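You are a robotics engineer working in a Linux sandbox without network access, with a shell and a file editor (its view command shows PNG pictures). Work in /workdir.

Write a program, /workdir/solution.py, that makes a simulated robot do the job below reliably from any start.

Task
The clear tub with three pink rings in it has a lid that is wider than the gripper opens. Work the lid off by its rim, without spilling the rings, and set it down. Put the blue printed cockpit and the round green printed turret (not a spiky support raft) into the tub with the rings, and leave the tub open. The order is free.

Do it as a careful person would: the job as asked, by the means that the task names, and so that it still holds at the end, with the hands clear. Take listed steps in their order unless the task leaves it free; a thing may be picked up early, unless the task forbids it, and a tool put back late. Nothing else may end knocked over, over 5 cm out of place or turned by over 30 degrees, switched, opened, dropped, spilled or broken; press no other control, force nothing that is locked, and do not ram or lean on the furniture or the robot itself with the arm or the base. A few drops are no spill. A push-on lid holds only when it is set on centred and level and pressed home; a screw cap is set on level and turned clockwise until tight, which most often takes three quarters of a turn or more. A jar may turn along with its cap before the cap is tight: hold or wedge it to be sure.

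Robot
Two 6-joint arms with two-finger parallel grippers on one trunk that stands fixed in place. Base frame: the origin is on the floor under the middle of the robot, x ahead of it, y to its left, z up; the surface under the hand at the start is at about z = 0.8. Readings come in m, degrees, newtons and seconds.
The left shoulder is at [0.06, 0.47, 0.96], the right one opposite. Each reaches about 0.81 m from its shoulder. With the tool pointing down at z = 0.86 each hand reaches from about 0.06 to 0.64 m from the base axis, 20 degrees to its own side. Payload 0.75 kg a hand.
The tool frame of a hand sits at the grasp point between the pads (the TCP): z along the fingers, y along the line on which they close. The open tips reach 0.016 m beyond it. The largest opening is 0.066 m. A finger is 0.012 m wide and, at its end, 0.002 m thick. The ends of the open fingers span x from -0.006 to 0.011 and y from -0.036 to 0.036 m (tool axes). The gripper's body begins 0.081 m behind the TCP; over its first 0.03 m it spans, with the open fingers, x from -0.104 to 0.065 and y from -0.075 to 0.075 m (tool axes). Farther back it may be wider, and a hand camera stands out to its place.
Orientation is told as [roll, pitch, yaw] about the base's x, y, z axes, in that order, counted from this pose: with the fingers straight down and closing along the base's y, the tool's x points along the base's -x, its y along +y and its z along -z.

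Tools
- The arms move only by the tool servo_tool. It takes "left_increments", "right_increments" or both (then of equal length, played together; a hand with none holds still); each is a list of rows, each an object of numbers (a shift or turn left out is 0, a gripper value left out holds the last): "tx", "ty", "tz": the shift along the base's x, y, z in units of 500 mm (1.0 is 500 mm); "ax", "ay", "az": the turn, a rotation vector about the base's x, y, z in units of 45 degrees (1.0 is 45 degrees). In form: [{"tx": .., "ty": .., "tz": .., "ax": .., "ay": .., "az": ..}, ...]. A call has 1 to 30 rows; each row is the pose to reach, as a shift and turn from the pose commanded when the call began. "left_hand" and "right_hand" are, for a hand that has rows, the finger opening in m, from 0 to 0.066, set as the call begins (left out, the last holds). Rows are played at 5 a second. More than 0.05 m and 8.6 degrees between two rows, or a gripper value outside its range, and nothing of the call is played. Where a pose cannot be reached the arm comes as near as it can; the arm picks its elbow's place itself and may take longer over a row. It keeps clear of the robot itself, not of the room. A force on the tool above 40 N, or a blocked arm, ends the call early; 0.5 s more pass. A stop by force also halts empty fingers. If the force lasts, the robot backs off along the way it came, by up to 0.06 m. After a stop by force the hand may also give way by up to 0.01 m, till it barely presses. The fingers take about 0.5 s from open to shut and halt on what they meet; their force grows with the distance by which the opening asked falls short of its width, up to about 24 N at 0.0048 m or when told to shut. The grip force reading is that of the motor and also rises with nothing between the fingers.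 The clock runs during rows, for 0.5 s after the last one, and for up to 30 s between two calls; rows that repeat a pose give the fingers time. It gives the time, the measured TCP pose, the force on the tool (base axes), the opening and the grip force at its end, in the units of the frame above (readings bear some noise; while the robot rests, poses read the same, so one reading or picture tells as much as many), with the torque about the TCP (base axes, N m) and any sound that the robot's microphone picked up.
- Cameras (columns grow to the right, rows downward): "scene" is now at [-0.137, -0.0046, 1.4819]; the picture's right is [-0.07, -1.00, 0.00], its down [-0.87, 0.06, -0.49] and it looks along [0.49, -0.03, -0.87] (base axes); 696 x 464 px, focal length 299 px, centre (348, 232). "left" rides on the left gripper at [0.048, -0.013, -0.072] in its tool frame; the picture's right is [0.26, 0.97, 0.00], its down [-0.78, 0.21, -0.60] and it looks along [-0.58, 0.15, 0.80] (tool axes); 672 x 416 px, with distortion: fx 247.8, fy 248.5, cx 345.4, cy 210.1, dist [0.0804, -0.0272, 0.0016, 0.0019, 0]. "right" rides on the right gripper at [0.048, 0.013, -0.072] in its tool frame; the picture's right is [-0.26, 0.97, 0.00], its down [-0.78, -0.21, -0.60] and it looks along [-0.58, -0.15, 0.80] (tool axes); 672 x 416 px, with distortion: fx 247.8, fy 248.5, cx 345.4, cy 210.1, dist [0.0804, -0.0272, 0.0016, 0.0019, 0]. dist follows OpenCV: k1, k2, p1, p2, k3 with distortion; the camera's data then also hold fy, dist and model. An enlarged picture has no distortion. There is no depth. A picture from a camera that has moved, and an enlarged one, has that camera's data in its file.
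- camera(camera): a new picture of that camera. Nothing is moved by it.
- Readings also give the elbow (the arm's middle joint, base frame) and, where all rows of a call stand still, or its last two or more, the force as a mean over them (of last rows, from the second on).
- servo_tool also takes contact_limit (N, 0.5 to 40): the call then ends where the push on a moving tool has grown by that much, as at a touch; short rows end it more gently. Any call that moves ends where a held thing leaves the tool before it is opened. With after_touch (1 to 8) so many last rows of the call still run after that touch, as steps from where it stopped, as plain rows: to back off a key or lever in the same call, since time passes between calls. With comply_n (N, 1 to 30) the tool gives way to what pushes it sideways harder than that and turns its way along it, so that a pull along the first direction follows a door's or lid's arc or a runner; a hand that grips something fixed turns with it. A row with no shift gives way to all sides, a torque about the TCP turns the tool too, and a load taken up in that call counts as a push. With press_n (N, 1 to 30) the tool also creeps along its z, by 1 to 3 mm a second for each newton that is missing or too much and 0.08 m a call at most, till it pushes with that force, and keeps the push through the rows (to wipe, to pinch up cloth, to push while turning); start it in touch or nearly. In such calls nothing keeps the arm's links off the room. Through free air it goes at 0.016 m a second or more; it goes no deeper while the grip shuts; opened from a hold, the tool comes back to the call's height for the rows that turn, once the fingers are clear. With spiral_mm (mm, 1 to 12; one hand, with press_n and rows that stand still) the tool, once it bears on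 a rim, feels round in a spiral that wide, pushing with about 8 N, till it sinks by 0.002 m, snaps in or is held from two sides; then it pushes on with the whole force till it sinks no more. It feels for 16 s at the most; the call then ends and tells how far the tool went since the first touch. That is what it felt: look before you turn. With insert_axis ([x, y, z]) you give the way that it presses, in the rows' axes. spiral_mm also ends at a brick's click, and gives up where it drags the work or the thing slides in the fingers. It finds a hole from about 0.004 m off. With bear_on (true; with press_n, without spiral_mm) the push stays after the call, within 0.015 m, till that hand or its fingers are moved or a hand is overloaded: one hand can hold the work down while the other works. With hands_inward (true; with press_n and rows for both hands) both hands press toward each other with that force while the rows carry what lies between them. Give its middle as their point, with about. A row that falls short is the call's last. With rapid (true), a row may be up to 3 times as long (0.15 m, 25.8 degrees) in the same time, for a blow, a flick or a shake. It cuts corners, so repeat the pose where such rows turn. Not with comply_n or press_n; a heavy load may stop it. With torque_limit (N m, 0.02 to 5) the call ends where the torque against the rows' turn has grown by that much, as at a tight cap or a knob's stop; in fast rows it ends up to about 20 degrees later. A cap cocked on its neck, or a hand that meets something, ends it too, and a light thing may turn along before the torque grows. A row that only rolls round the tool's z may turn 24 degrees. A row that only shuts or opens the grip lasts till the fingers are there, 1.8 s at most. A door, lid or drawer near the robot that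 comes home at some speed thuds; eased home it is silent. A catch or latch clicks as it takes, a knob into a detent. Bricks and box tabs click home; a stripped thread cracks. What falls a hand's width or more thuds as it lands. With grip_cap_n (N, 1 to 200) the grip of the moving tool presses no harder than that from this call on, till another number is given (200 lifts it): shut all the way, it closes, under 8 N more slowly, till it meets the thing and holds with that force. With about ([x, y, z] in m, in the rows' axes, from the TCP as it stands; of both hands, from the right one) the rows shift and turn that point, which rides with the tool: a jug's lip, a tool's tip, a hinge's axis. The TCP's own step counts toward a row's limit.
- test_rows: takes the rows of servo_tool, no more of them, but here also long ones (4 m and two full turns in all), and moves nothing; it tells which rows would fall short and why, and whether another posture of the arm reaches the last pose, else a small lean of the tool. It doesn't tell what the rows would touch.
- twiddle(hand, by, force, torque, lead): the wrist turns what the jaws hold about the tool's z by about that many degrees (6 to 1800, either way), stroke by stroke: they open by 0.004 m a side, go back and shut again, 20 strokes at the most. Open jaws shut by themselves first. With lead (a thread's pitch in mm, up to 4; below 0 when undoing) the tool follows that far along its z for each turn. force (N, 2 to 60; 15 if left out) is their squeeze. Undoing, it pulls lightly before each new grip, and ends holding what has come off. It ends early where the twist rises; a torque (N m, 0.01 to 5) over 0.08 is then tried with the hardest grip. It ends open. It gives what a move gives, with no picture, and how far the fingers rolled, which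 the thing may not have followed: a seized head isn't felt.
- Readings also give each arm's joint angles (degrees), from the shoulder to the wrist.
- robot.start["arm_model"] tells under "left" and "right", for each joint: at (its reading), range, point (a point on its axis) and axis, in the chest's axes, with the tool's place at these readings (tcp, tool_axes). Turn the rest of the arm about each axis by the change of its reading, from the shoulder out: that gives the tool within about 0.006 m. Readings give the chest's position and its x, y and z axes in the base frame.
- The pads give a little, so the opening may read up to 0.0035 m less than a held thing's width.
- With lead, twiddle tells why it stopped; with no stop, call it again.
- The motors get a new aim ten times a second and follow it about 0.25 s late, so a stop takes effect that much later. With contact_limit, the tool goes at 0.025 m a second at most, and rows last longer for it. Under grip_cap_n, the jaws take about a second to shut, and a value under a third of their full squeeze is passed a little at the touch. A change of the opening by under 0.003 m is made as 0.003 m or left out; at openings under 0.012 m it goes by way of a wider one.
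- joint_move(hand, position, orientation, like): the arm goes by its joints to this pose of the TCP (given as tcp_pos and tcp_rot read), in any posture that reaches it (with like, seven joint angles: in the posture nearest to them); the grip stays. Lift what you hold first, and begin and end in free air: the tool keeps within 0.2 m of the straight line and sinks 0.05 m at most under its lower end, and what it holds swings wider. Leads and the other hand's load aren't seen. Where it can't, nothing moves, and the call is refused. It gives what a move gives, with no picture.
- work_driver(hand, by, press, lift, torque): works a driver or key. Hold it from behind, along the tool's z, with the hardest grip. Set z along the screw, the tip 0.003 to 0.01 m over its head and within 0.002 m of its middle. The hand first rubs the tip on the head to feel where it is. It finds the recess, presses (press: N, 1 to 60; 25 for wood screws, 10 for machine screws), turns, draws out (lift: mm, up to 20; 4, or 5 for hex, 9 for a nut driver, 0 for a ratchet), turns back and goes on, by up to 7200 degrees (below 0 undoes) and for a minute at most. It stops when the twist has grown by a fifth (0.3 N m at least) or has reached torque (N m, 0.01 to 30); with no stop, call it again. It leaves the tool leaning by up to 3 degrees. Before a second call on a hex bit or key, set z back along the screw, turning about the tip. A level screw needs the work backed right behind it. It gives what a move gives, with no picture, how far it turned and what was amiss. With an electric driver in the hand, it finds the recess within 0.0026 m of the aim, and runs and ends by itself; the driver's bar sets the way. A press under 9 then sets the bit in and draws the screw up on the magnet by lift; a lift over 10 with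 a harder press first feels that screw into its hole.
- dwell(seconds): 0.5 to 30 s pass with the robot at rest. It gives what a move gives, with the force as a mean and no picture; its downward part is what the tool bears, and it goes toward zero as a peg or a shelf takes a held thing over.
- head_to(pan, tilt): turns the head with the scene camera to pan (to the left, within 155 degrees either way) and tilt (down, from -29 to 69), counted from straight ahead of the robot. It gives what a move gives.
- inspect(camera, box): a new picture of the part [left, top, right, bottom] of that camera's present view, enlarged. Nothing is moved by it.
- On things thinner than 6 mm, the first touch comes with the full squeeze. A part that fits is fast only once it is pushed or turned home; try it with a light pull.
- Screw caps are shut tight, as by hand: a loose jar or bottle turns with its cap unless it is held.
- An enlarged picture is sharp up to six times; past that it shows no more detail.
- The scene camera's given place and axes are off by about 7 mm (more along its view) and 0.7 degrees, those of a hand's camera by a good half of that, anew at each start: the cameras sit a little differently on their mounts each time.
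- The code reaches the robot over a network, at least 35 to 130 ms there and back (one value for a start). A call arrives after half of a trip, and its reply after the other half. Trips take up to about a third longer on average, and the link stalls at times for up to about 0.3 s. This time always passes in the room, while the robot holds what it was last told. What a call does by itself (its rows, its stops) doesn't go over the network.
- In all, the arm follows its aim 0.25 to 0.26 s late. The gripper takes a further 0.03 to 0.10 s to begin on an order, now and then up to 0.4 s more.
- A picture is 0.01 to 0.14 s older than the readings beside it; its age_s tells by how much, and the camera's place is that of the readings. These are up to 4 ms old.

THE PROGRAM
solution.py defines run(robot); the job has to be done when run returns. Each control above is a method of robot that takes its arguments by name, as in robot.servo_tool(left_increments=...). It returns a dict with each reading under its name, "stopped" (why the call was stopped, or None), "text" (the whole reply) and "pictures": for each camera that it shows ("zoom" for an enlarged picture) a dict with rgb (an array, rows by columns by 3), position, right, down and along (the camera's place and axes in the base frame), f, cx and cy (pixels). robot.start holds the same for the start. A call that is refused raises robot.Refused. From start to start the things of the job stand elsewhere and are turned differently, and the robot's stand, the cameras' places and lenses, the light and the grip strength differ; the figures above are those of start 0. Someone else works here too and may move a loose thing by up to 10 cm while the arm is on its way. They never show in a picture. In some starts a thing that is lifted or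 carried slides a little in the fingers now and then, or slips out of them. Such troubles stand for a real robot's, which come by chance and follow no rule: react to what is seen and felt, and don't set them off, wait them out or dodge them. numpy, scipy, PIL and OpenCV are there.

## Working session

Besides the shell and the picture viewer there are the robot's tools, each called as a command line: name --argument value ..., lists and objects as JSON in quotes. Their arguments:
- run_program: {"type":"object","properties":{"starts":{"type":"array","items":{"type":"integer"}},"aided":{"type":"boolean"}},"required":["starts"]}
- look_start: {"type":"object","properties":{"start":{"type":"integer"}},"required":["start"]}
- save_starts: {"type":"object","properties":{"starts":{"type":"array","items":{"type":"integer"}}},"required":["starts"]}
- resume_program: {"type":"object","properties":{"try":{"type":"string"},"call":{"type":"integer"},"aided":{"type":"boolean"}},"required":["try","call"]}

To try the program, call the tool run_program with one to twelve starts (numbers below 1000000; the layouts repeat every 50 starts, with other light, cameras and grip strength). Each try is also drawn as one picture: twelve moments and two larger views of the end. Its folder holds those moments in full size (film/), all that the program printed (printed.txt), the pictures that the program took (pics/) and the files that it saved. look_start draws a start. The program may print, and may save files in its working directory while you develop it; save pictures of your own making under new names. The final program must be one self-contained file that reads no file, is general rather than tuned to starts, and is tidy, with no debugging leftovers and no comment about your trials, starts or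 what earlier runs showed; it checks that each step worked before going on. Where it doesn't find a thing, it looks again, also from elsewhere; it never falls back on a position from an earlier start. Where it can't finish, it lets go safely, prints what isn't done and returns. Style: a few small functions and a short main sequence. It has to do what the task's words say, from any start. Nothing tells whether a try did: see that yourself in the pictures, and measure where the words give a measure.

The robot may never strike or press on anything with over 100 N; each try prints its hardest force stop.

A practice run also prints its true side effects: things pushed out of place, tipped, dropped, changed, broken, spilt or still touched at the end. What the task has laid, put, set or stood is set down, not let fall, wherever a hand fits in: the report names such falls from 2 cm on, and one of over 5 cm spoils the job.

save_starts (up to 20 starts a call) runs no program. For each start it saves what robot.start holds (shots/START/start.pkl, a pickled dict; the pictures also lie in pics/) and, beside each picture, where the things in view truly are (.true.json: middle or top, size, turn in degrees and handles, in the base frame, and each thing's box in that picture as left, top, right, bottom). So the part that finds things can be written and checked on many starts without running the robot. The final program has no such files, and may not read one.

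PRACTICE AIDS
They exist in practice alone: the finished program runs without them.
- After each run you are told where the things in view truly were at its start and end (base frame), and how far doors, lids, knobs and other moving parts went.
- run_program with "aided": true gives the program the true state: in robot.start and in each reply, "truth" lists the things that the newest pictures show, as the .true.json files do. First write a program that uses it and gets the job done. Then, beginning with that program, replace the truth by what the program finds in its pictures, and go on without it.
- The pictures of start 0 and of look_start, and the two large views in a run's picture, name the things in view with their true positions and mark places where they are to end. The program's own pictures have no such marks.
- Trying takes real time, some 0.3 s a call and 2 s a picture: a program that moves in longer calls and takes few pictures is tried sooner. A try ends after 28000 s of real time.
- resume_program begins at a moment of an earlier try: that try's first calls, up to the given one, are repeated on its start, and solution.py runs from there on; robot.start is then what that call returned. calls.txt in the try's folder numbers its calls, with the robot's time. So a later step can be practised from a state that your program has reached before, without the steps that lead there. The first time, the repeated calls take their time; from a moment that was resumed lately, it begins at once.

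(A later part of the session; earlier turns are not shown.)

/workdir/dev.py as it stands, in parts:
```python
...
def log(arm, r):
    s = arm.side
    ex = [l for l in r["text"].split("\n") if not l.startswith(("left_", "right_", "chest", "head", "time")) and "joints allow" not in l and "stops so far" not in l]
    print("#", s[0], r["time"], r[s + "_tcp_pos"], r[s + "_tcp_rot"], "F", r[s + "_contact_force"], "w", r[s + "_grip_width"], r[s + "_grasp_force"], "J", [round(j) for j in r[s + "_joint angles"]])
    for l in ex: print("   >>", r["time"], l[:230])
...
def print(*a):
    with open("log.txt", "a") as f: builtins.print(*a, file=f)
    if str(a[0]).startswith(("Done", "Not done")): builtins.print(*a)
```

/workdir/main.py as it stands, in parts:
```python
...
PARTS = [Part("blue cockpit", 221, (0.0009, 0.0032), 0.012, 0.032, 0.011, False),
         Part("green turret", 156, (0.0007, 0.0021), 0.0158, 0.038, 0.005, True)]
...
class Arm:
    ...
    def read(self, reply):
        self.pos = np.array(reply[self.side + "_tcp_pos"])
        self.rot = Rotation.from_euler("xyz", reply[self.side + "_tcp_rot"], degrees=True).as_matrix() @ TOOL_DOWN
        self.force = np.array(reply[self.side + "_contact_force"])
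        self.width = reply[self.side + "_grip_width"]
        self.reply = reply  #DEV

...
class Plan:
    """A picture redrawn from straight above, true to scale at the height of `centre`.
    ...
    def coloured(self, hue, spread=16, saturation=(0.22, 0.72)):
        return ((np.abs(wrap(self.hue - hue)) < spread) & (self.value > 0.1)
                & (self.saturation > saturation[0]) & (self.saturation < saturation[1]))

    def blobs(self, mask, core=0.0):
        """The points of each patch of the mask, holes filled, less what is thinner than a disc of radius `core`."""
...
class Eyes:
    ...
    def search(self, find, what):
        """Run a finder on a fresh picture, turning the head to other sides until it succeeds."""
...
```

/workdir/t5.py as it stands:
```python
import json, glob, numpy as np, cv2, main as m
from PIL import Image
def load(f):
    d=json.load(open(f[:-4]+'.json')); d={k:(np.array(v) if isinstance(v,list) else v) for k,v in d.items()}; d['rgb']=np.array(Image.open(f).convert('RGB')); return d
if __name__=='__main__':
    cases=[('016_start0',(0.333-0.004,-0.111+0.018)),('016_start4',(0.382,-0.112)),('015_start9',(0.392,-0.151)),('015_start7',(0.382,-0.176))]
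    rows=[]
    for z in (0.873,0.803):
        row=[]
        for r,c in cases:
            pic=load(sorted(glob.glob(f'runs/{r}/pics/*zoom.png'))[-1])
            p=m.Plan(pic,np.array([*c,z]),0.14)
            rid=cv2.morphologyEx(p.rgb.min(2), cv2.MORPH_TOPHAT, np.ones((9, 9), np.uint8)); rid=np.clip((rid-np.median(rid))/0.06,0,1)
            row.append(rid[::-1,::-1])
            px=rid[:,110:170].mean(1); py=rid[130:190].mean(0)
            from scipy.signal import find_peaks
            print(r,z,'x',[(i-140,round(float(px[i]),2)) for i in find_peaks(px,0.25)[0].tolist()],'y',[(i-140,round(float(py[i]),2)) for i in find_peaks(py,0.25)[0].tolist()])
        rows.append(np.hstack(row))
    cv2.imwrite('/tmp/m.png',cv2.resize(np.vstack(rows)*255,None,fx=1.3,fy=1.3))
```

View /tmp/m.png

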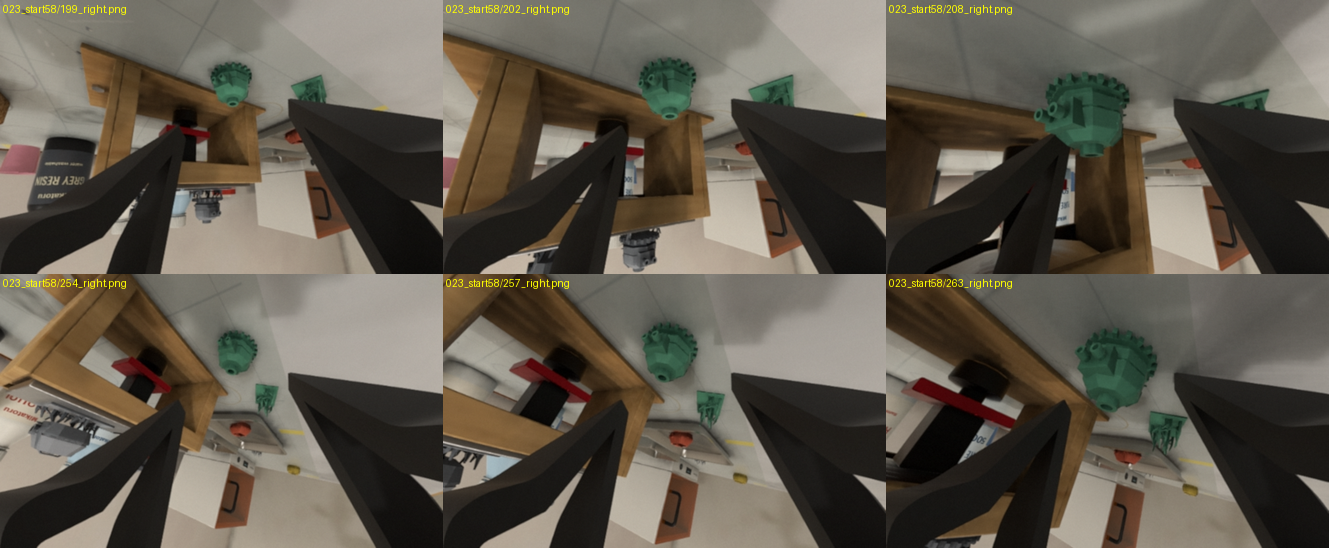

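```bash
cd /workdir && cat > t11.py <<'EOF'
import re, glob, sys, numpy as np, cv2, main as m, pickle
from t5 import load
from scipy.spatial.transform import Rotation as R
m.print=lambda *a:None
def face_on(pic, part, near):
    ray=near-pic['position']; dist=np.linalg.norm(ray)
    Q=R.align_vectors([[0,0,-1]],[ray/dist])[0].as_matrix()
    p2=dict(pic, position=np.array([0,0,dist]), **{k:Q@pic[k] for k in ('right','down','along')})
    plan=m.Plan(p2,np.zeros(3),0.06)
    bl=plan.blobs(plan.coloured(part.hue),0.004)
    if not bl: return None
    b=min(bl,key=lambda b:np.linalg.norm(b.mean(0)))
    return len(b)*1e-6, Q.T@np.append(b.mean(0),-dist)
rows=[]
for run in sorted(glob.glob('runs/023_*')):
    L=open(run+'/log.txt').read()
    pics={s:sorted(glob.glob(f'{run}/pics/*_{s}.png'))[1:] for s in('left','right')}
    for blk in L.split('GRASP ')[1:]:
        side=blk.split()[0]; part=m.PARTS[blk.split()[1]=='green']; lean=int(blk.split('\n')[0].split()[-2])
        sees=re.findall(r'hand sees Seen\(pos=array\(\[(.*?)\]',blk); t=re.search(r'touch \w+ \[.*\] (\S+)',blk)
        n=blk.count('hand sees')+(t is not None); ps=[pics[side].pop(0) for _ in range(n)]
        if t is None: continue
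        felt=float(t[1]); near=np.array(eval(sees[-1])); near[2]=m.TABLE+0.012+felt
        out=[]
        for f in ps:
            pic=load(f); r=face_on(pic,part,near)
            if r is None: out.append((np.nan,)*4); continue
            a,ray=r; k=(near[2]-pic['position'][2])/ray[2]
            out.append((np.degrees(np.arcsin(-ray[2]/np.linalg.norm(ray))),a*k*k*1e6,*(pic['position']+k*ray-near)[:2]))
        rows.append((part.name[-6:],lean,run[14:],side[0],felt,out))
for r in sorted(rows,key=lambda r:r[:2]):
    if r[1]>=8 or hash(r[2])%3==0: print(r[0],r[1],r[2],r[3],f"{r[4]*1000:.0f}",' | '.join(f"e{o[0]:.0f} A{o[1]:.0f} ({o[2]*1000:.0f},{o[3]*1000:.0f})" for o in r[5]))
pickle.dump(rows,open('/tmp/rows.pkl','wb'))
EOF
python t11.py
```

```text
ockpit 0 13 r 3 e66 A1942 (-2,6) | e72 A1880 (1,-3) | e61 A2014 (7,-6)
ockpit 0 58 l 2 e72 A1462 (2,1) | e68 A1368 (1,2) | e59 A1229 (0,5)
ockpit 0 58 r 6 e67 A1687 (-3,1) | e70 A1635 (1,-4) | e61 A1631 (8,-8)
ockpit 0 63 r 5 e70 A1534 (-2,0) | e70 A1443 (1,-4) | e63 A1286 (6,-10)
ockpit 4 3 l 0 e82 A1625 (0,1) | e75 A1583 (-1,-0) | e64 A1451 (-4,-2)
ockpit 4 3 r 0 e73 A1359 (1,1) | e73 A1300 (-1,1) | e64 A1076 (1,5)
ockpit 16 63 l -2 e61 A1406 (2,-1) | e58 A1264 (1,0) | e48 A1126 (-0,1)
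ockpit 16 64 l 0 e75 A1495 (-0,0) | e76 A1438 (-0,-0) | e69 A1320 (-3,-2)
ockpit 16 69 r 1 e85 A1676 (-1,-1) | e85 A1681 (-0,-0) | e75 A1602 (-1,-1)
ockpit 20 13 l -2 e62 A1403 (3,2) | e53 A1321 (0,0) | e46 A1221 (1,-1)
ockpit 20 60 r -1 e60 A1419 (1,-1) | e49 A1323 (1,-3) | e38 A1128 (1,-3)
turret 0 63 r 7 e75 A978 (-5,4) | e68 A938 (-5,1) | e59 A823 (-4,-2)
turret 0 69 l 1 e72 A995 (-0,3) | e69 A1009 (-3,2) | e58 A1031 (-5,-1)
turret 0 69 r 3 e73 A961 (-4,-1) | e69 A953 (-5,-0) | e59 A952 (-5,-0)
turret 4 3 r -0 e71 A851 (-0,3) | e69 A817 (-2,3) | e60 A730 (-1,5)
turret 12 3 l 0 e71 A1015 (1,2) | e73 A999 (-0,2) | e64 A995 (-1,2)
turret 20 60 r 3 e54 A907 (-8,-5) | e49 A873 (-8,-5) | e41 A819 (-10,-4)
turret 32 58 r 8 e42 A1042 (-13,-13) | e41 A1040 (-13,-15) | e36 A1017 (-10,-18)
turret 32 58 r -7 e48 A1066 (-5,3) | e39 A1008 (-1,0) | e26 A1005 (12,-4)
turret 32 58 r 3 e64 A1170 (-7,2) | e65 A1184 (-5,-0) | e58 A1216 (-2,-3)
turret 36 58 r 8 e36 A1013 (-22,-16) | e35 A1038 (-22,-16) | e27 A930 (-23,-19)
turret 36 58 r -6 e43 A992 (-4,3) | e33 A869 (-3,0) | e19 A866 (11,-2)
turret 36 58 r 4 e50 A1050 (-5,-6) | e50 A1025 (-4,-10) | e47 A1058 (-1,-12)
turret 36 58 r 5 e44 A1049 (-8,-11) | e43 A1027 (-8,-13) | e39 A995 (-6,-15)
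turret 40 13 l 2 e38 A856 (-12,13) | e29 A768 (-17,10) | e22 A531 (-23,11)
turret 40 58 r 9 e32 A996 (-29,-25) | e31 A1006 (-28,-23) | e27 A956 (-29,-24)
turret 40 63 l 1 e35 A817 (-11,9) | e30 A728 (-15,9) | e23 A470 (-23,12)
turret 40 8 r 9 e33 A826 (-33,-23) | e29 A812 (-27,-22) | e26 A626 (-34,-23)
```

```bash
cd /workdir && wc -l main.py && sed -n 1,420p main.py
```

```text
758 main.py
"""Work the lid off the clear tub, set it down, and put the cockpit and the turret in."""
import itertools
import math
import re
from collections import namedtuple

import cv2
import numpy as np
from scipy.spatial.transform import Rotation

TABLE = 0.8
PIXEL = 0.001                       # metres per pixel of a plan view
UP = np.array([0.0, 0.0, 1.0])
TOOL_DOWN = np.diag([-1.0, 1.0, -1.0])
TIP = 0.016                         # the fingertips reach this far beyond the TCP
OPEN = 0.066
CLAMP = 16                          # newtons on the tub's wall while the lid is pried
SAG = 0.002                         # the fingertips hang about this much lower than they read
WRIST = 0.2                         # from the TCP to the wrist's centre
REACH, CHEST = 0.585, 0.265         # the wrist keeps within this of the shoulder, and this far ahead

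# Half sizes in the tub's axes: x across it, away from the robot, and y along it, to the left.
LID, TUB = np.array([0.085, 0.1025]), np.array([0.077, 0.0945])
WALL = 0.091                        # the end walls, half-way up
RIM, LID_TOP = TABLE + 0.072, TABLE + 0.075
# The bright lines of each: half sizes, corner radius and depth below the top.
LID_LINES = [(0.0835, 0.101, 0.018, 0), (0.0587, 0.0765, 0.006, 0)]
TUB_LINES = [(0.0795, 0.097, 0.016, 0.003), (0.064, 0.082, 0.008, 0.073)]

Part = namedtuple("Part", "name hue area core width waist round")
PARTS = [Part("blue cockpit", 221, (0.0009, 0.0032), 0.012, 0.032, 0.011, False),
         Part("green turret", 156, (0.0007, 0.0021), 0.0158, 0.038, 0.005, True)]
PINK = 351

Seen = namedtuple("Seen", "pos yaw score")
Grasp = namedtuple("Grasp", "score arm part seen rot")


class Unfinished(Exception):
    """The job cannot be carried on."""


# ---------------------------------------------------------------- geometry

def turn(axis, degrees):
    return Rotation.from_rotvec(np.radians(degrees) * np.asarray(axis, float)).as_matrix()


def bearing(vector):
    return math.degrees(math.atan2(vector[1], vector[0]))


def wrap(degrees, period=360):
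    return (degrees + period / 2) % period - period / 2


def on_tub(tub, x, y, z):
    """The base-frame point at x, y in the tub's axes and at height z."""
    return np.append(tub.pos[:2], z) + turn(UP, tub.yaw) @ [x, y, 0]


def rounded_box(x, y, radius):
    """Points along the outline of a box with the given half sizes."""
    angles = np.radians(np.arange(5, 360, 10))
    rays = np.column_stack([np.cos(angles), np.sin(angles)])
    return np.sign(rays) * [x - radius, y - radius] + radius * rays


# ---------------------------------------------------------------- arms

class Arm:
    def __init__(self, robot, side, sounds):
        self.robot, self.side, self.sounds = robot, side, sounds
        self.sign = 1 if side == "left" else -1
        self.shoulder = np.array([0.06, 0.47 * self.sign, 0.96])
        self.off, self.twist = np.zeros(3), 0.0     # where the level hand is seen and felt, less where it reads
        self.read(robot.start)

    def read(self, reply):
        self.pos = np.array(reply[self.side + "_tcp_pos"])
        self.rot = Rotation.from_euler("xyz", reply[self.side + "_tcp_rot"], degrees=True).as_matrix() @ TOOL_DOWN
        self.force = np.array(reply[self.side + "_contact_force"])
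        self.width = reply[self.side + "_grip_width"]
        self.reply = reply  #DEV

    def shift(self, by=(0, 0, 0), swing=(0, 0, 0), step=0.035, swing_step=7.5, hold=0, grip=None, **options):
        """One straight move, by a shift in metres and a rotation vector in degrees."""
        count = np.clip(math.ceil(max(np.linalg.norm(by) / step, np.linalg.norm(swing) / swing_step)), 1, 30 - hold)
        whole = np.append(np.divide(by, 0.5), np.divide(swing, 45))
        rows = [dict(zip(("tx", "ty", "tz", "ax", "ay", "az"), (whole * min(i + 1, count) / count).tolist()))
                for i in range(count + hold)]
        if grip is not None:
            options[self.side + "_hand"] = float(grip)
        reply = self.robot.servo_tool(**{self.side + "_increments": rows}, **options)
        self.read(reply)
        self.sounds += re.findall(r"pop|snap", " ".join(re.findall(r"heard:.*", reply["text"])))
        log(self, reply)  #DEV
        return reply

    def go(self, pos, rot=None, within=None, **options):
        """Move to a pose; with `within`, aim again until the soft joints have come that close."""
        rot = self.rot if rot is None else rot
        for _ in range(1 if within is None else 5):
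            swing = Rotation.from_matrix(rot @ self.rot.T).as_rotvec(degrees=True)
            stopped = self.shift(pos - self.pos, swing, **options)["stopped"]
            if stopped or within is None or np.linalg.norm(pos - self.pos) < within:
                return not stopped
        return np.linalg.norm(pos - self.pos) < 0.012

    def stride(self, pos, rot, length=0.012):
        """Move in short strides, aiming anew at each, so that the soft joints keep to the line."""
        for aim in np.linspace(self.pos, pos, 1 + math.ceil(np.linalg.norm(pos - self.pos) / length))[1:]:
            self.go(aim, rot)

    def touch(self, direction, rows=10, force=4):
        """Creep along a direction until the hand bears lightly on something."""
        self.shift(hold=rows, press_n=force, insert_axis=np.asarray(direction, float).tolist())

    def tip(self, finger=0):
        """The end of one finger (-1 or 1 along the tool's y), or the middle between both."""
        return self.pos + self.rot @ [0, finger * self.width / 2, TIP]

    def park(self):
        """Rise, then wait to the side, where the hand hides nothing on the bench."""
        place = np.array([0.28, 0.45 * self.sign, 1.06])
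        if np.linalg.norm(self.pos - place) < 0.04:
            return
        if self.pos[2] < 0.96:
            self.go(np.append(self.pos[:2], 0.98))
        self.go(place, TOOL_DOWN, grip=OPEN)

    def roll(self, pos, rot):
        """How far the hand is turned about its fingers from the arm's own plane."""
        return self.sign * wrap(bearing(-rot[:, 0]) - bearing(pos - self.shoulder))

    def slack(self, pos, rot):
        """How much farther the arm could stretch from a pose."""
        return REACH - np.linalg.norm((pos - WRIST * rot[:, 2] - self.shoulder)[:2])

    def reaches(self, pos, rot):
        wrist = pos - WRIST * rot[:, 2]
        return self.slack(pos, rot) > 0 and wrist[0] > CHEST and -100 < self.roll(wrist, rot) < 145

    def lean(self, pos, degrees, aside=0):
        """The turn that leans the fingers away from the shoulder, or some degrees aside from that way."""
        return turn(turn(UP, bearing(pos - self.shoulder) + aside)[:, 1], -degrees)

    def picture(self):
        return self.robot.camera(camera=self.side)["pictures"][self.side]


# ---------------------------------------------------------------- pictures

def project(picture, points):
    rays = np.asarray(points, float) - picture["position"]
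    depth = np.maximum(rays @ picture["along"], 1e-3)
    a, b = rays @ picture["right"] / depth, rays @ picture["down"] / depth
    if picture.get("dist") is not None:
        k1, k2, p1, p2, k3 = picture["dist"]
        r2 = np.minimum(a * a + b * b, 3.0)
        radial = 1 + r2 * (k1 + r2 * (k2 + r2 * k3))
        a, b = (a * radial + 2 * p1 * a * b + p2 * (r2 + 2 * a * a),
                b * radial + p1 * (r2 + 2 * b * b) + 2 * p2 * a * b)
    return picture["cx"] + picture["f"] * a, picture["cy"] + picture.get("fy", picture["f"]) * b


def disc(radius):
    size = 2 * round(radius / PIXEL) + 1
    return cv2.getStructuringElement(cv2.MORPH_ELLIPSE, (size, size))


class Plan:
    """A picture redrawn from straight above, true to scale at the height of `centre`.

    Rows run along the base's x and columns along its y. The bench is made white.
    """

    def __init__(self, picture, centre, half):
        self.centre, self.eye = np.asarray(centre), np.asarray(picture["position"])
        self.origin = self.centre[:2] - half
        shape = np.round(2 * np.ones(2) * half / PIXEL).astype(int)
        self.xy = self.origin + PIXEL * np.dstack(np.indices(shape))
        columns, rows = project(picture, np.dstack([self.xy, np.full(shape, centre[2])]))
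        rgb = np.asarray(picture["rgb"], np.float32)
        grey = rgb.mean(2)
        low, high = np.percentile(grey, [55, 92])
        rgb = cv2.GaussianBlur(rgb / np.median(rgb[(grey >= low) & (grey <= high)], axis=0), (0, 0), 0.7)
        self.rgb = cv2.remap(rgb, columns.astype(np.float32), rows.astype(np.float32), cv2.INTER_LINEAR)
        self.hue, self.saturation, self.value = cv2.split(cv2.cvtColor(self.rgb, cv2.COLOR_RGB2HSV))

    def cells(self, points):
        cells = np.round((np.asarray(points)[..., :2] - self.origin) / PIXEL).astype(int)
        return np.clip(cells, 0, np.array(self.value.shape) - 1)

    def coloured(self, hue, spread=16, saturation=(0.22, 0.72)):
        return ((np.abs(wrap(self.hue - hue)) < spread) & (self.value > 0.1)
                & (self.saturation > saturation[0]) & (self.saturation < saturation[1]))

    def blobs(self, mask, core=0.0):
        """The points of each patch of the mask, holes filled, less what is thinner than a disc of radius `core`."""
        solid = np.zeros(mask.shape, np.uint8)
        mask = cv2.morphologyEx(mask.astype(np.uint8), cv2.MORPH_CLOSE, disc(0.001))
        cv2.drawContours(solid, cv2.findContours(mask, cv2.RETR_EXTERNAL, cv2.CHAIN_APPROX_SIMPLE)[0], -1, 1, -1)
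        count, labels = cv2.connectedComponents(cv2.morphologyEx(solid, cv2.MORPH_OPEN, disc(core)))
        return [self.xy[labels == i] for i in range(1, count)]


def fit_lines(plan, lines, yaws):
    """Where the bright lines of a clear box lie best. The score is the share of them that shows."""
    ridges = cv2.morphologyEx(plan.rgb.min(2), cv2.MORPH_TOPHAT, np.ones((9, 9), np.uint8))
    ridges = np.clip((ridges - np.median(ridges)) / 0.06, 0, 1).astype(np.float32)
    eye, middle = plan.eye - plan.centre, 160

    def fit(yaw, scale=1.0):
        stencil = np.zeros((2 * middle + 1,) * 2, np.float32)
        for *size, depth in lines:
            outline = scale * rounded_box(*size) @ turn(UP, yaw)[:2, :2].T
            outline += (eye[:2] - outline) * depth / (eye[2] + depth)
            cv2.polylines(stencil, [np.round(outline[:, ::-1] / PIXEL + middle).astype(np.int32)], True, 1.0)
        stencil /= stencil.sum()
        stencil = cv2.GaussianBlur(stencil, (0, 0), 1.2) - cv2.GaussianBlur(stencil, (0, 0), 7)
        scores = cv2.filter2D(ridges, -1, stencil, borderType=cv2.BORDER_CONSTANT)
        cell = np.unravel_index(scores.argmax(), scores.shape)
        return Seen(np.append(plan.xy[cell], plan.centre[2]), yaw, scores[cell])

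    rough = max(map(fit, yaws), key=lambda seen: seen.score)
    return max((fit(rough.yaw + more, scale) for more in np.arange(-2, 2.1, 0.5) for scale in (0.98, 1, 1.02)),
               key=lambda seen: seen.score)


def spot_part(picture, part, near, within):
    """The bulkiest patch of the part's colour, size and shape within some metres of a point."""
    plan, found = Plan(picture, near, within + 0.04), []
    stretch = max(1.0, np.linalg.norm((near - plan.eye)[:2]) / (plan.eye - near)[2])
    for points in plan.blobs(plan.coloured(part.hue), 0.009):
        mask = np.zeros(plan.value.shape, np.uint8)
        mask[tuple(plan.cells(points).T)] = 1
        radius = PIXEL * cv2.distanceTransform(np.pad(mask, 1), cv2.DIST_L2, 5).max()
        area = len(points) * PIXEL ** 2
        print("      blob", part.name[:4], (points.mean(0) - near[:2]).round(3), len(points), round(float(radius), 4), round(float(np.pi * radius ** 2 / area), 2))  #DEV
        if (part.area[0] < area < stretch * part.area[1] and (radius > part.core or np.pi * radius ** 2 > 0.6 * area)
                and np.linalg.norm(points.mean(0) - near[:2]) < within):
            points = max(plan.blobs(mask, 0.7 * radius), key=len)
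            pos = np.append(points.mean(0), near[2])
            slant = (pos - plan.eye)[:2] / (plan.eye - pos)[2]
            spread = np.cov(points.T) - 0.0065 ** 2 * np.outer(slant, slant)    # its height stretches it
            found.append(Seen(pos, bearing(np.linalg.eigh(spread)[1][:, 1]), radius))
    return max(found, key=lambda seen: seen.score, default=None)


class Eyes:
    """The head camera."""

    def __init__(self, robot):
        self.robot = robot
        self.look(0)

    def look(self, pan=None):
        if pan is not None:
            self.robot.head_to(pan=pan, tilt=53)
        self.view = self.robot.camera(camera="scene")["pictures"]["scene"]

    def bench(self):
        return Plan(self.view, [0.42, 0, TABLE + 0.012], np.array([0.32, 0.72]))

    def zoom(self, centre, half):
        """An enlarged picture of what lies within `half` metres of a point."""
        corners = np.asarray(centre) + half * np.array([[1, 1, 0], [1, -1, 0], [-1, 1, 0], [-1, -1, 0]])
        columns, rows = project(self.view, corners)
        height, width = self.view["rgb"].shape[:2]
        size = np.clip(max(np.ptp(columns) / width, np.ptp(rows) / height), 1 / 6, 1) * np.array([width, height])
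        middle = np.array([columns.min() + columns.max(), rows.min() + rows.max()]) / 2
        corner = np.clip(middle - size / 2, 0, [width, height] - size)
        box = [int(v) for v in (*corner, *(corner + size))]
        reply = self.robot.inspect(camera="scene", box=box)
        truth(reply)  #DEV
        return reply["pictures"]["zoom"]

    def search(self, find, what):
        """Run a finder on a fresh picture, turning the head to other sides until it succeeds."""
        for pan in (None, 20, -20, 0):
            self.look(pan)
            found = find(self)
            if found is not None:
                return found
        raise Unfinished(f"I cannot see the {what}")


# ---------------------------------------------------------------- finding things

def fit_tub(picture, near, lines):
    return fit_lines(Plan(picture, np.append(near[:2], RIM + 0.002), 0.2), lines, np.arange(-44, 45, 4))


def find_rings(eyes):
    bench = eyes.bench()
    pink = bench.coloured(PINK, 10, (0.18, 0.66)) & (bench.value > 0.5)
    density = cv2.blur(pink.astype(np.float32), (121, 121))
    return bench.xy[np.unravel_index(cv2.GaussianBlur(density, (0, 0), 20).argmax(), density.shape)]


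def find_tub(eyes, lines):
    """The outline, of the lid or of the open tub, that goes round the pink rings."""
    rings = find_rings(eyes)
    tub = fit_tub(eyes.zoom(np.append(rings, RIM), 0.17), rings, lines)
    print("   tub", tub)  #DEV
    return tub if tub.score > 0.2 and np.linalg.norm(tub.pos[:2] - rings) < 0.09 else None


def find_part(eyes, part):
    """Take a close look at each patch of the part's colour; the bulkiest that passes is the part."""
    bench = eyes.bench()
    places = [np.append(b.mean(0), TABLE + part.waist) for b in bench.blobs(bench.coloured(part.hue), 0.006)
              if len(b) * PIXEL ** 2 < 2 * part.area[1]]
    found = [spot_part(eyes.zoom(place, 0.07), part, place, 0.04) for place in places]
    print("   part", part.name, found)  #DEV
    return max(filter(None, found), key=lambda seen: seen.score, default=None)


def in_tub(eyes, tub):
    """The parts that lie in the open tub, each with its place."""
    floor = np.append(tub.pos[:2], TABLE + 0.018)
    plan = Plan(eyes.zoom(floor, 0.14), floor, 0.14)
    inside = (np.abs((plan.xy - floor[:2]) @ turn(UP, tub.yaw)[:2, :2]) < TUB).all(2)
    patches = {part: plan.xy[plan.coloured(part.hue, saturation=(0.15, 0.72)) & inside] for part in PARTS}
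    print("   in tub", [len(p) for p in patches.values()])  #DEV
    return {part: points.mean(0) for part, points in patches.items() if len(points) * PIXEL ** 2 > 0.0004}


def find_fingertips(picture, arm):
    """The upper corners of the two fingertips that rest on the lid, in the order of the tool's y."""
    plan = Plan(picture, np.append(arm.tip()[:2], LID_TOP + 0.01), np.array([0.07, 0.05]))
    dark = (plan.value < 0.45) & (plan.saturation < 0.35) & (plan.value > 0)
    across, ahead = arm.rot[:2, 1], np.cross(arm.rot[:, 1], UP)[:2]
    points, tips = np.vstack([np.empty((0, 2))] + [b for b in plan.blobs(dark) if len(b) > 80]), []
    while len(points) and len(tips) < 2:
        foremost = points[(points @ ahead).argmax()]
        near = np.abs((points - foremost) @ across) < 0.6 * arm.width
        tips.append(points[near & ((foremost - points) @ ahead < 0.0015)].mean(0))
        points = points[~near]
    print("   tips", tips)  #DEV
    if len(tips) == 2 and abs(np.linalg.norm(tips[1] - tips[0]) - arm.width) < 0.014:
        return sorted(tips, key=lambda tip: tip @ across)
    return None


class Clutter:
    """What stands on the bench, as distance maps for low things, for the tub and for tall things."""

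    def __init__(self, eyes, tub):
        self.plan = plan = eyes.bench()
        self.things = (plan.saturation > 0.25) | (plan.value < 0.55)
        self.tub = (np.abs((plan.xy - tub.pos[:2]) @ turn(UP, tub.yaw)[:2, :2]) < TUB + 0.003).all(2)

    def distance(self, mask):
        """The signed distance from the mask, in metres."""
        mask = mask.astype(np.uint8)
        return PIXEL * (cv2.distanceTransform(1 - mask, cv2.DIST_L2, 5) - cv2.distanceTransform(mask, cv2.DIST_L2, 5))

    def others(self, part, pos):
        """The things other than the part that lies at pos."""
        own = self.plan.coloured(part.hue) & (np.linalg.norm(self.plan.xy - pos[:2], axis=2) < 0.038)
        return self.things & (cv2.dilate(own.astype(np.uint8), disc(0.008)) == 0)

    def layers(self, part, pos):
        """Distance maps with their heights. Whatever is bulky and stands behind the part counts as tall."""
        low = self.others(part, pos)
        joined = cv2.morphologyEx(low.astype(np.uint8), cv2.MORPH_CLOSE, disc(0.005))
        tall = cv2.dilate(cv2.erode(joined, np.ones((81, 81), np.uint8)), np.ones((57, 57), np.uint8))
        tall &= self.plan.xy[..., 0] > pos[0]
        return [(self.distance(low), 0.032), (self.distance(self.tub), 0.075), (self.distance(tall), 0.15)]

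    def clearance(self, layers, points):
        rows, columns = self.plan.cells(points).T
        return min(np.maximum(away[rows, columns], points[:, 2] - TABLE - height).min() for away, height in layers)


# ---------------------------------------------------------------- the lid

def side_pose(tub, arm, gap, toe=0, height=0.036):
    """The pose of an open hand that points at its end wall from `gap` away, jaws level.

    The left hand faces the wall with both fingertips; the right one leads with its far fingertip by `toe` degrees.
    """
    dip, lead = (38, 0) if arm.side == "left" else (30, -OPEN / 2)
    rot = turn(UP, tub.yaw - 90 * arm.sign + toe - arm.twist) @ turn([0, 1, 0], dip - 90) @ TOOL_DOWN
    return on_tub(tub, 0.017, arm.sign * (WALL + gap), TABLE + height) - arm.off - rot @ [0, lead, TIP], rot


def calibrate(picture, arm):
    """Compare the readings of a hand that rests on the lid with where its fingertips are. False if they don't show."""
    tips = find_fingertips(picture, arm)
    if tips is None:
        return False
    corner = 0.006 * arm.rot[:, 0]
    arm.off = np.append(np.mean(tips, 0) - (arm.tip() - corner)[:2], LID_TOP - (arm.tip() + corner)[2])
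    arm.twist = wrap(bearing(tips[1] - tips[0]) - bearing(arm.rot[:, 1]))
    print("   CAL", arm.side, arm.off.round(4), round(arm.twist, 1), round(np.linalg.norm(tips[1] - tips[0]) - arm.width, 4))  #DEV
    return True


def stays(eyes, tub):
    now = fit_tub(eyes.zoom(tub.pos, 0.17), tub.pos, LID_LINES)
    print("   now", now)  #DEV
    return now.score > 0.2 and np.linalg.norm(now.pos - tub.pos) < 0.008 and abs(now.yaw - tub.yaw) < 3


def feel_lid(eyes, left, right):
    """Find the closed tub and rest both hands on its lid, to learn how far off their readings are."""
    for _ in range(5):
        left.park()
        right.park()
        tub = eyes.search(lambda e: find_tub(e, LID_LINES), "closed tub")
        for arm, opening in ((left, 0.056), (right, OPEN)):
            arm.go(*side_pose(tub, arm, 0.02, height=0.17), grip=opening)
            arm.go(*side_pose(tub, arm, 0.0, height=0.135))
        if not stays(eyes, tub):
            continue
        for arm in (left, right):
            arm.stride(*side_pose(tub, arm, -0.02, height=0.105), 0.02)
```

```bash
cd /workdir && sed -n 420,1000p main.py
```

```text
            arm.stride(*side_pose(tub, arm, -0.02, height=0.105), 0.02)
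            arm.touch(-UP, 14)
        picture = eyes.zoom(tub.pos, 0.15)
        if calibrate(picture, left) and calibrate(picture, right) and stays(eyes, tub):
            return tub
    raise Unfinished("I cannot get my hands onto the lid")


def flank(arm, tub):
    """Take a hand from the top of the lid down beside the end wall."""
    for gap, height in ((0.0, 0.11), (0.075, 0.11), (0.075, 0.06)):
        arm.go(*side_pose(tub, arm, gap, height=height))


def lid_loose(arm):
    """The lid pops as it comes loose, and snaps if it takes again."""
    return arm.sounds[-1:] == ["pop"]


def squeeze(right, tub, swing=(0, 0, 0)):
    """Keep the right hand's far fingertip pressed on the wall while the hand turns about it."""
    along = turn(UP, tub.yaw)[:, 1]
    right.shift(along * np.clip(0.0006 * (CLAMP + 2 + right.force @ along), -0.003, 0.004), swing,
                swing_step=2, about=(right.tip(-1) - right.pos).tolist())
    return -right.force @ along


def clamp(eyes, right, tub, toe):
    """Push the tub against the left fingertips with one of the right ones. Returns the tub as it then stands."""
    right.stride(*side_pose(tub, right, 0.028, toe))
    right.stride(*side_pose(tub, right, 0.012, toe))
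    right.touch(turn(UP, tub.yaw)[:, 1], 12)
    for _ in range(10):
        if lid_loose(right) or squeeze(right, tub) > CLAMP:
            break
    tub = fit_tub(eyes.zoom(tub.pos, 0.17), tub.pos, LID_LINES)
    print("   clamped", tub)  #DEV
    return tub


def pry(right, tub, toe):
    """Roll the right hand about its far fingertip, which holds the wall down, so that the near one lifts the rim."""
    squeeze(right, tub, Rotation.from_matrix(side_pose(tub, right, 0, toe)[1] @ right.rot.T).as_rotvec(degrees=True))
    for _ in range(10):
        if lid_loose(right) or (right.tip(1) + right.off)[2] > RIM - 0.004:
            return
        squeeze(right, tub, 3.5 * turn(UP, tub.yaw)[:, 1])
        print("   A", (right.tip(-1) + right.off).round(4), "B", (right.tip(1) + right.off).round(4))  #DEV


def back_off(arm, tub):
    arm.shift(arm.sign * 0.045 * turn(UP, tub.yaw)[:, 1], step=0.012)


def pinch_pose(right, tub, x, y, z, dip):
    """The right hand's pose, jaws upright, with a rim at x, y, z deep between its fingers."""
    rot = turn(UP, tub.yaw - right.twist) @ turn([1, 0, 0], 90 - dip) @ TOOL_DOWN
    return on_tub(tub, x, y, z) - right.off - 0.008 * rot[:, 2], rot


def pinch_rim(left, right, tub):
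    """Slide the jaws over the rim while the left hand backs the tub. True when they hold the rim."""
    along = turn(UP, tub.yaw)[:, 1]
    pos, rot = pinch_pose(right, tub, 0, -LID[1] - 0.022, RIM + 0.002, 20)
    right.go(pos - 0.025 * along + 0.01 * UP, rot, grip=0.046)
    right.stride(pos, rot)
    right.stride(pos + 0.028 * along, rot, 0.01)
    right.touch(along, 8, 6)
    back_off(left, tub)
    left.park()
    right.shift(grip=0.0, hold=3)
    return right.width > 0.006


def move_lid(right, tub, poses):
    """Take the pinched rim through some poses. False if the lid is lost on the way."""
    for pose in poses:
        right.go(*pinch_pose(right, tub, *pose), step=0.015, swing_step=3)
        peek(right, tub)  #DEV
        if right.width < 0.005:
            return False
    return True


def lift_lid(right, tub):
    """Hinge the lid up on its far edge, ease the grip so that the tub cannot hang on, and lift it clear."""
    right.go(right.pos + 0.032 * UP, step=0.01)
    right.shift(grip=0.018, hold=1)
    right.shift(grip=0.0, hold=1)
    return move_lid(right, tub, [(0, -WALL, RIM + 0.06, 10), (0, -WALL, RIM + 0.085, 0)])


def set_lid_down(right, tub, place):
    """Lay the lid at a place in the tub's axes: its far edge first, then the near one on the lower finger."""
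    x, y = place[0], place[1] - LID[1]
    if move_lid(right, tub, [(x, y + 0.008, RIM + 0.08, 0), (x, y + 0.012, TABLE + 0.08, 15),
                             (x, y + 0.008, TABLE + 0.055, 24)]):
        right.shift(grip=0.02, hold=1)
        move_lid(right, tub, [(x, y + 0.008, TABLE + 0.035, 32), (x, y + 0.008, TABLE + 0.02, 38)])
    right.shift(0.012 * UP - 0.04 * turn(UP, tub.yaw)[:, 1], step=0.008, grip=0.026)
    peek(right, tub)  #DEV


def lid_place(clutter, tub):
    """The nearest bare stretch of bench to the right of the tub, in the tub's axes."""
    away = clutter.distance(clutter.things)
    grid = np.array(list(itertools.product(np.linspace(-1, 1, 15), repeat=2))) * LID

    def merit(place):
        points = tub.pos[:2] + (grid + place) @ turn(UP, tub.yaw)[:2, :2].T
        return min(away[tuple(clutter.plan.cells(points).T)].min(), 0.03) - 0.05 * np.linalg.norm(place)

    return max(itertools.product(np.arange(-0.12, 0.121, 0.01), np.arange(-0.23, -0.301, -0.01)), key=merit)


def open_tub(eyes, left, right):
    left.park()
    right.park()
    tub = eyes.search(lambda e: find_tub(e, LID_LINES), "closed tub")
    place = lid_place(Clutter(eyes, tub), tub)
    print("   lid place", place)  #DEV
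    tub = feel_lid(eyes, left, right)
    flank(left, tub)
    flank(right, tub)
    left.stride(*side_pose(tub, left, 0.025))
    left.stride(*side_pose(tub, left, -0.003))
    for toe in (4.5, 1.5, 7.5, -1.5):
        tub = clamp(eyes, right, tub, toe)
        pry(right, tub, toe)
        print("   popped", lid_loose(right), "toe", toe, "A", (right.tip(-1) + right.off).round(4), "B", (right.tip(1) + right.off).round(4))  #DEV
        right.shift(swing=-8 * turn(UP, tub.yaw)[:, 1], about=(right.tip(-1) - right.pos).tolist())
        back_off(right, tub)
        if not lid_loose(right):
            right.go(*side_pose(tub, right, 0.05, toe))
            continue
        tub = fit_tub(eyes.zoom(tub.pos, 0.17), tub.pos, LID_LINES)
        if pinch_rim(left, right, tub) and lift_lid(right, tub):
            eyes.look()
            print("   rings", (find_rings(eyes) - tub.pos[:2]).round(3), find_tub(eyes, TUB_LINES))  #DEV
            set_lid_down(right, tub, place)
            right.park()
            eyes.look()
            near = on_tub(tub, *place, TABLE + 0.011)
            lid = fit_lines(Plan(eyes.zoom(near, 0.2), near, 0.22), LID_LINES, np.arange(-90, 90, 4))
            print("   LID", lid.score, (lid.pos - near).round(3), lid.yaw, find_tub(eyes, LID_LINES))  #DEV
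            return
        raise Unfinished("lost the lid")
    raise Unfinished("the lid did not come off")


# ---------------------------------------------------------------- the parts

def hand_points(opening):
    """Points on the outside of the open hand, in the tool's axes."""
    half = [(x * (0.007 + 0.42 * min(back, 0.065)), opening / 2 + 0.003 + 0.39 * min(back, 0.065), TIP - back)
            for back in np.arange(0, 0.09, 0.01) for x in (-1, 0, 1)]
    half += [(x, y, -0.08) for x, y in ((-0.104, 0), (-0.104, 0.045), (-0.07, 0.06), (-0.03, 0.075),
                                        (0.03, 0.075), (0.065, 0.035))] + [(0.06, 0.025, -0.06)]
    return np.vstack([half, np.multiply(half, [1, -1, 1])])


def opening(part):
    return part.width + 0.024


def astride(part, pos, rot):
    """Where the TCP is when the open fingers stand on the bench to both sides of a part."""
    rise = opening(part) / 2 * abs(rot[2, 1]) + 0.006 * abs(rot[2, 0])
    return np.append(pos[:2], TABLE + rise) - TIP * rot[:, 2]


def grasps(clutter, arm, part, seen):
    """The attitudes in which a hand reaches a part, scored by the room round it and by how upright it is."""
    layers, body = clutter.layers(part, seen.pos), hand_points(opening(part))
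    swept = np.vstack([body - [0, 0, back] for back in (0, 0.02, 0.045)])
    outward = bearing(seen.pos - arm.shoulder)
    yaws = ([(outward + more, 0) for more in range(0, 360, 15)] if part.round
            else [(seen.yaw + flip + skew, skew) for flip in (0, 180) for skew in (0, -20, 20)])
    leans = [(0, 0)] + list(itertools.product(range(4, 41, 4), range(0, 360, 45)))
    for (yaw, skew), (lean, aside) in itertools.product(yaws, leans):
        rot = arm.lean(seen.pos, lean, aside) @ turn(UP, yaw) @ TOOL_DOWN
        pos = astride(part, seen.pos, rot)
        if arm.reaches(pos, rot):
            points = pos + swept @ rot.T
            room = min(clutter.clearance(layers, points), points[swept[:, 2] < -0.04, 2].min() - TABLE - 0.012, 0.02)
            cost = (0.0005 * lean + 0.0004 * abs(skew) + 0.03 * abs(rot[2, 1]) + 0.00001 * abs(arm.roll(pos, rot))
                    + 0.25 * max(0.02 - arm.slack(pos, rot), 0))
            yield Grasp(room - cost, arm, part, seen, rot)


def best_grasp(clutter, arms, found, history):
    """The best grasp of all. The left hand, which cannot reach into the tub, and what was tried before count less."""
    def merit(grasp):
        tried = [old for old in history if old.arm is grasp.arm and old.part is grasp.part]
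        alike = sum(np.trace(old.rot.T @ grasp.rot) > 2.8 for old in tried)
        return grasp.score - 0.005 * alike - (0.012 + 0.02 * len(tried) if grasp.arm.side == "left" else 0)

    options = [grasp for part, seen in found.items() for arm in arms for grasp in grasps(clutter, arm, part, seen)]
    if not options:
        raise Unfinished("I cannot reach the " + " or the ".join(part.name for part in found))
    return max(options, key=merit)


def home_in(grasp):
    """Close in on the part by the hand's camera. Returns the pose that straddles it, or None if it is gone."""
    arm, part, seen, rot = grasp[1:]
    pos = astride(part, seen.pos, rot)
    arm.go(pos + 0.13 * UP, rot, grip=opening(part))
    for back in (0.08, 0.045):
        arm.go(pos + SAG * UP - back * rot[:, 2], rot, within=0.004)
        before, seen = seen, spot_part(arm.picture(), part, np.append(seen.pos[:2], TABLE + part.waist + SAG), 0.05)
        print("   hand sees", seen, None if seen is None else (seen.pos - before.pos).round(4))  #DEV
        if seen is None:
            return None
        if not part.round:
            rot = turn(UP, wrap(seen.yaw - before.yaw, 180)) @ rot
        rot = arm.lean(seen.pos, np.clip(-350 * arm.slack(astride(part, seen.pos, rot), rot), 0, 6)) @ rot
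        pos = astride(part, seen.pos, rot)
    return pos, rot


def pick(arm, part, pos, rot):
    """Feel for the bench on both sides of the part, look once more, and grip. True when the part is held."""
    arm.go(pos + SAG * UP - 0.04 * rot[:, 2], rot, within=0.004)
    arm.go(pos + SAG * UP - 0.015 * rot[:, 2], rot, step=0.01)
    arm.go(pos + (SAG + 0.008) * UP, rot)
    arm.touch(-UP, 10)
    print("   touch", arm.side, (arm.pos - pos).round(4), round((arm.pos - pos)[2], 4))  #DEV
    felt = arm.pos[2] - pos[2]
    seen = spot_part(arm.picture(), part, np.append(arm.tip()[:2], TABLE + felt + part.waist), 0.035)
    miss = np.zeros(3) if seen is None else (seen.pos - arm.tip()) * [1, 1, 0]
    print("   miss", None if seen is None else round(miss @ np.cross(rot[:, 1], UP), 4), round(miss @ rot[:, 1], 4))  #DEV
    if np.linalg.norm(miss) > 0.008:
        arm.go(arm.pos + miss + 0.012 * UP, rot, within=0.004)
        arm.touch(-UP, 10)
    arm.shift(0.007 * UP)
    arm.shift(grip=0.0, hold=2)
    print("   width", arm.width); peek(arm, 0)  #DEV
    return abs(arm.width - part.width) < 0.012


def upright(arm, place, yaw):
    """Fingers straight down, at the yaw or its opposite, whichever turns the wrist less."""
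    return min((turn(UP, yaw + flip) @ TOOL_DOWN for flip in (0, 180)),
               key=lambda rot: abs(arm.roll(place, rot) - arm.roll(arm.pos, arm.rot) / 2))


def carry(arm, place, rot, heights):
    """Take the held part over a place, at one height of the fingertips after another. False if it is lost."""
    for height in heights:
        arm.go(np.append(place[:2], TABLE + TIP + height), rot, 0.005, step=0.02, swing_step=6)
        if arm.width < 0.015:
            return False
    return True


def let_go(arm):
    """Lower the held part until it bears, open the fingers and rise."""
    arm.touch(-UP, 12)
    print("   put", arm.side, round(arm.tip()[2] - TABLE, 4))  #DEV
    peek(arm, 0)  #DEV
    arm.shift(0.005 * UP, grip=min(arm.width + 0.014, OPEN), hold=2)
    arm.shift(0.1 * UP, step=0.02)


def relay_place(clutter, arms, grasp):
    """A bare place that both hands reach."""
    plan = clutter.plan
    room = np.minimum(clutter.distance(clutter.others(grasp.part, grasp.seen.pos)) + 0.01, clutter.distance(clutter.tub))
    left, right = (np.linalg.norm(plan.xy - arm.shoulder[:2], axis=2) for arm in arms)
    strain = 0.7 * np.maximum(right - REACH + 0.03, 0) + 5 * np.maximum(left - REACH + 0.03, 0) + 0.05 * right
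    merit = np.minimum(room, 0.075) - strain - (plan.xy[..., 0] < 0.28)
    return np.append(plan.xy[np.unravel_index(merit.argmax(), merit.shape)], 0)


def relay(left, place):
    """Set the held part down where the right hand can take it."""
    left.go(left.pos + 0.05 * UP, step=0.02)
    if carry(left, place, turn(UP, -65) @ TOOL_DOWN, (0.055, 0.022)):
        let_go(left)


def tub_place(tub, taken):
    """A free place on the tub's floor behind the rings, in the tub's axes."""
    return max([(0.024, y, 0) for y in (-0.027, 0.027)],
               key=lambda place: min((np.linalg.norm(on_tub(tub, *place)[:2] - xy) for xy in taken), default=0))


def put_in(eyes, right, tub, place, off):
    """Carry the held part over the rim, look where the tub stands by now, and set the part down in it."""
    right.go(right.pos + 0.1 * UP, step=0.02)
    if carry(right, on_tub(tub, *place) + off, upright(right, tub.pos, tub.yaw), (0.1,)):
        was = tub  #DEV
        tub = eyes.search(lambda e: find_tub(e, TUB_LINES), "open tub")
        print("   over tub", round(float(tub.score), 2), (tub.pos - was.pos).round(3)[:2], tub.yaw - was.yaw)  #DEV
        if carry(right, on_tub(tub, *place) + off, upright(right, tub.pos, tub.yaw), (0.1, 0.05, 0.024)):
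            let_go(right)


def load_tub(eyes, left, right):
    """Move one part a round: into the tub with the right hand, or within its reach with the left."""
    history = []
    for _ in range(10):
        left.park()
        right.park()
        tub = eyes.search(lambda e: find_tub(e, TUB_LINES), "open tub")
        loaded = in_tub(eyes, tub)
        if len(loaded) == len(PARTS):
            return
        found = {part: eyes.search(lambda e: find_part(e, part), part.name) for part in PARTS if part not in loaded}
        clutter = Clutter(eyes, tub)
        grasp = best_grasp(clutter, (left, right), found, history)
        history.append(grasp)
        print("   GRASP", grasp.arm.side, grasp.part.name, round(grasp.score, 4), grasp.seen.pos.round(3)[:2], round(np.degrees(np.arccos(min(1, -grasp.rot[2, 2])))), round(bearing(-grasp.rot[:, 0])))  #DEV
        pose = home_in(grasp)
        if pose is None or not pick(grasp.arm, grasp.part, *pose):
            grasp.arm.shift(grip=opening(grasp.part), hold=2)
            continue
        off = grasp.arm.tip() - grasp.seen.pos
        if grasp.arm is left:
            relay(left, relay_place(clutter, (left, right), grasp) + off)
        else:
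            put_in(eyes, right, tub, tub_place(tub, loaded.values()), off)
    raise Unfinished("the parts are not both in the tub")


def run(robot):
    sounds = []
    left, right = Arm(robot, "left", sounds), Arm(robot, "right", sounds)
    try:
        eyes = Eyes(robot)
        open_tub(eyes, left, right)
        load_tub(eyes, left, right)
        DEV["eyes"] = eyes  #DEV
        print("Done: the lid is off, and the cockpit and the turret are in the tub.")
    except (Unfinished, robot.Refused) as trouble:
        print("Not done:", trouble)
        left.park()
        right.park()
```

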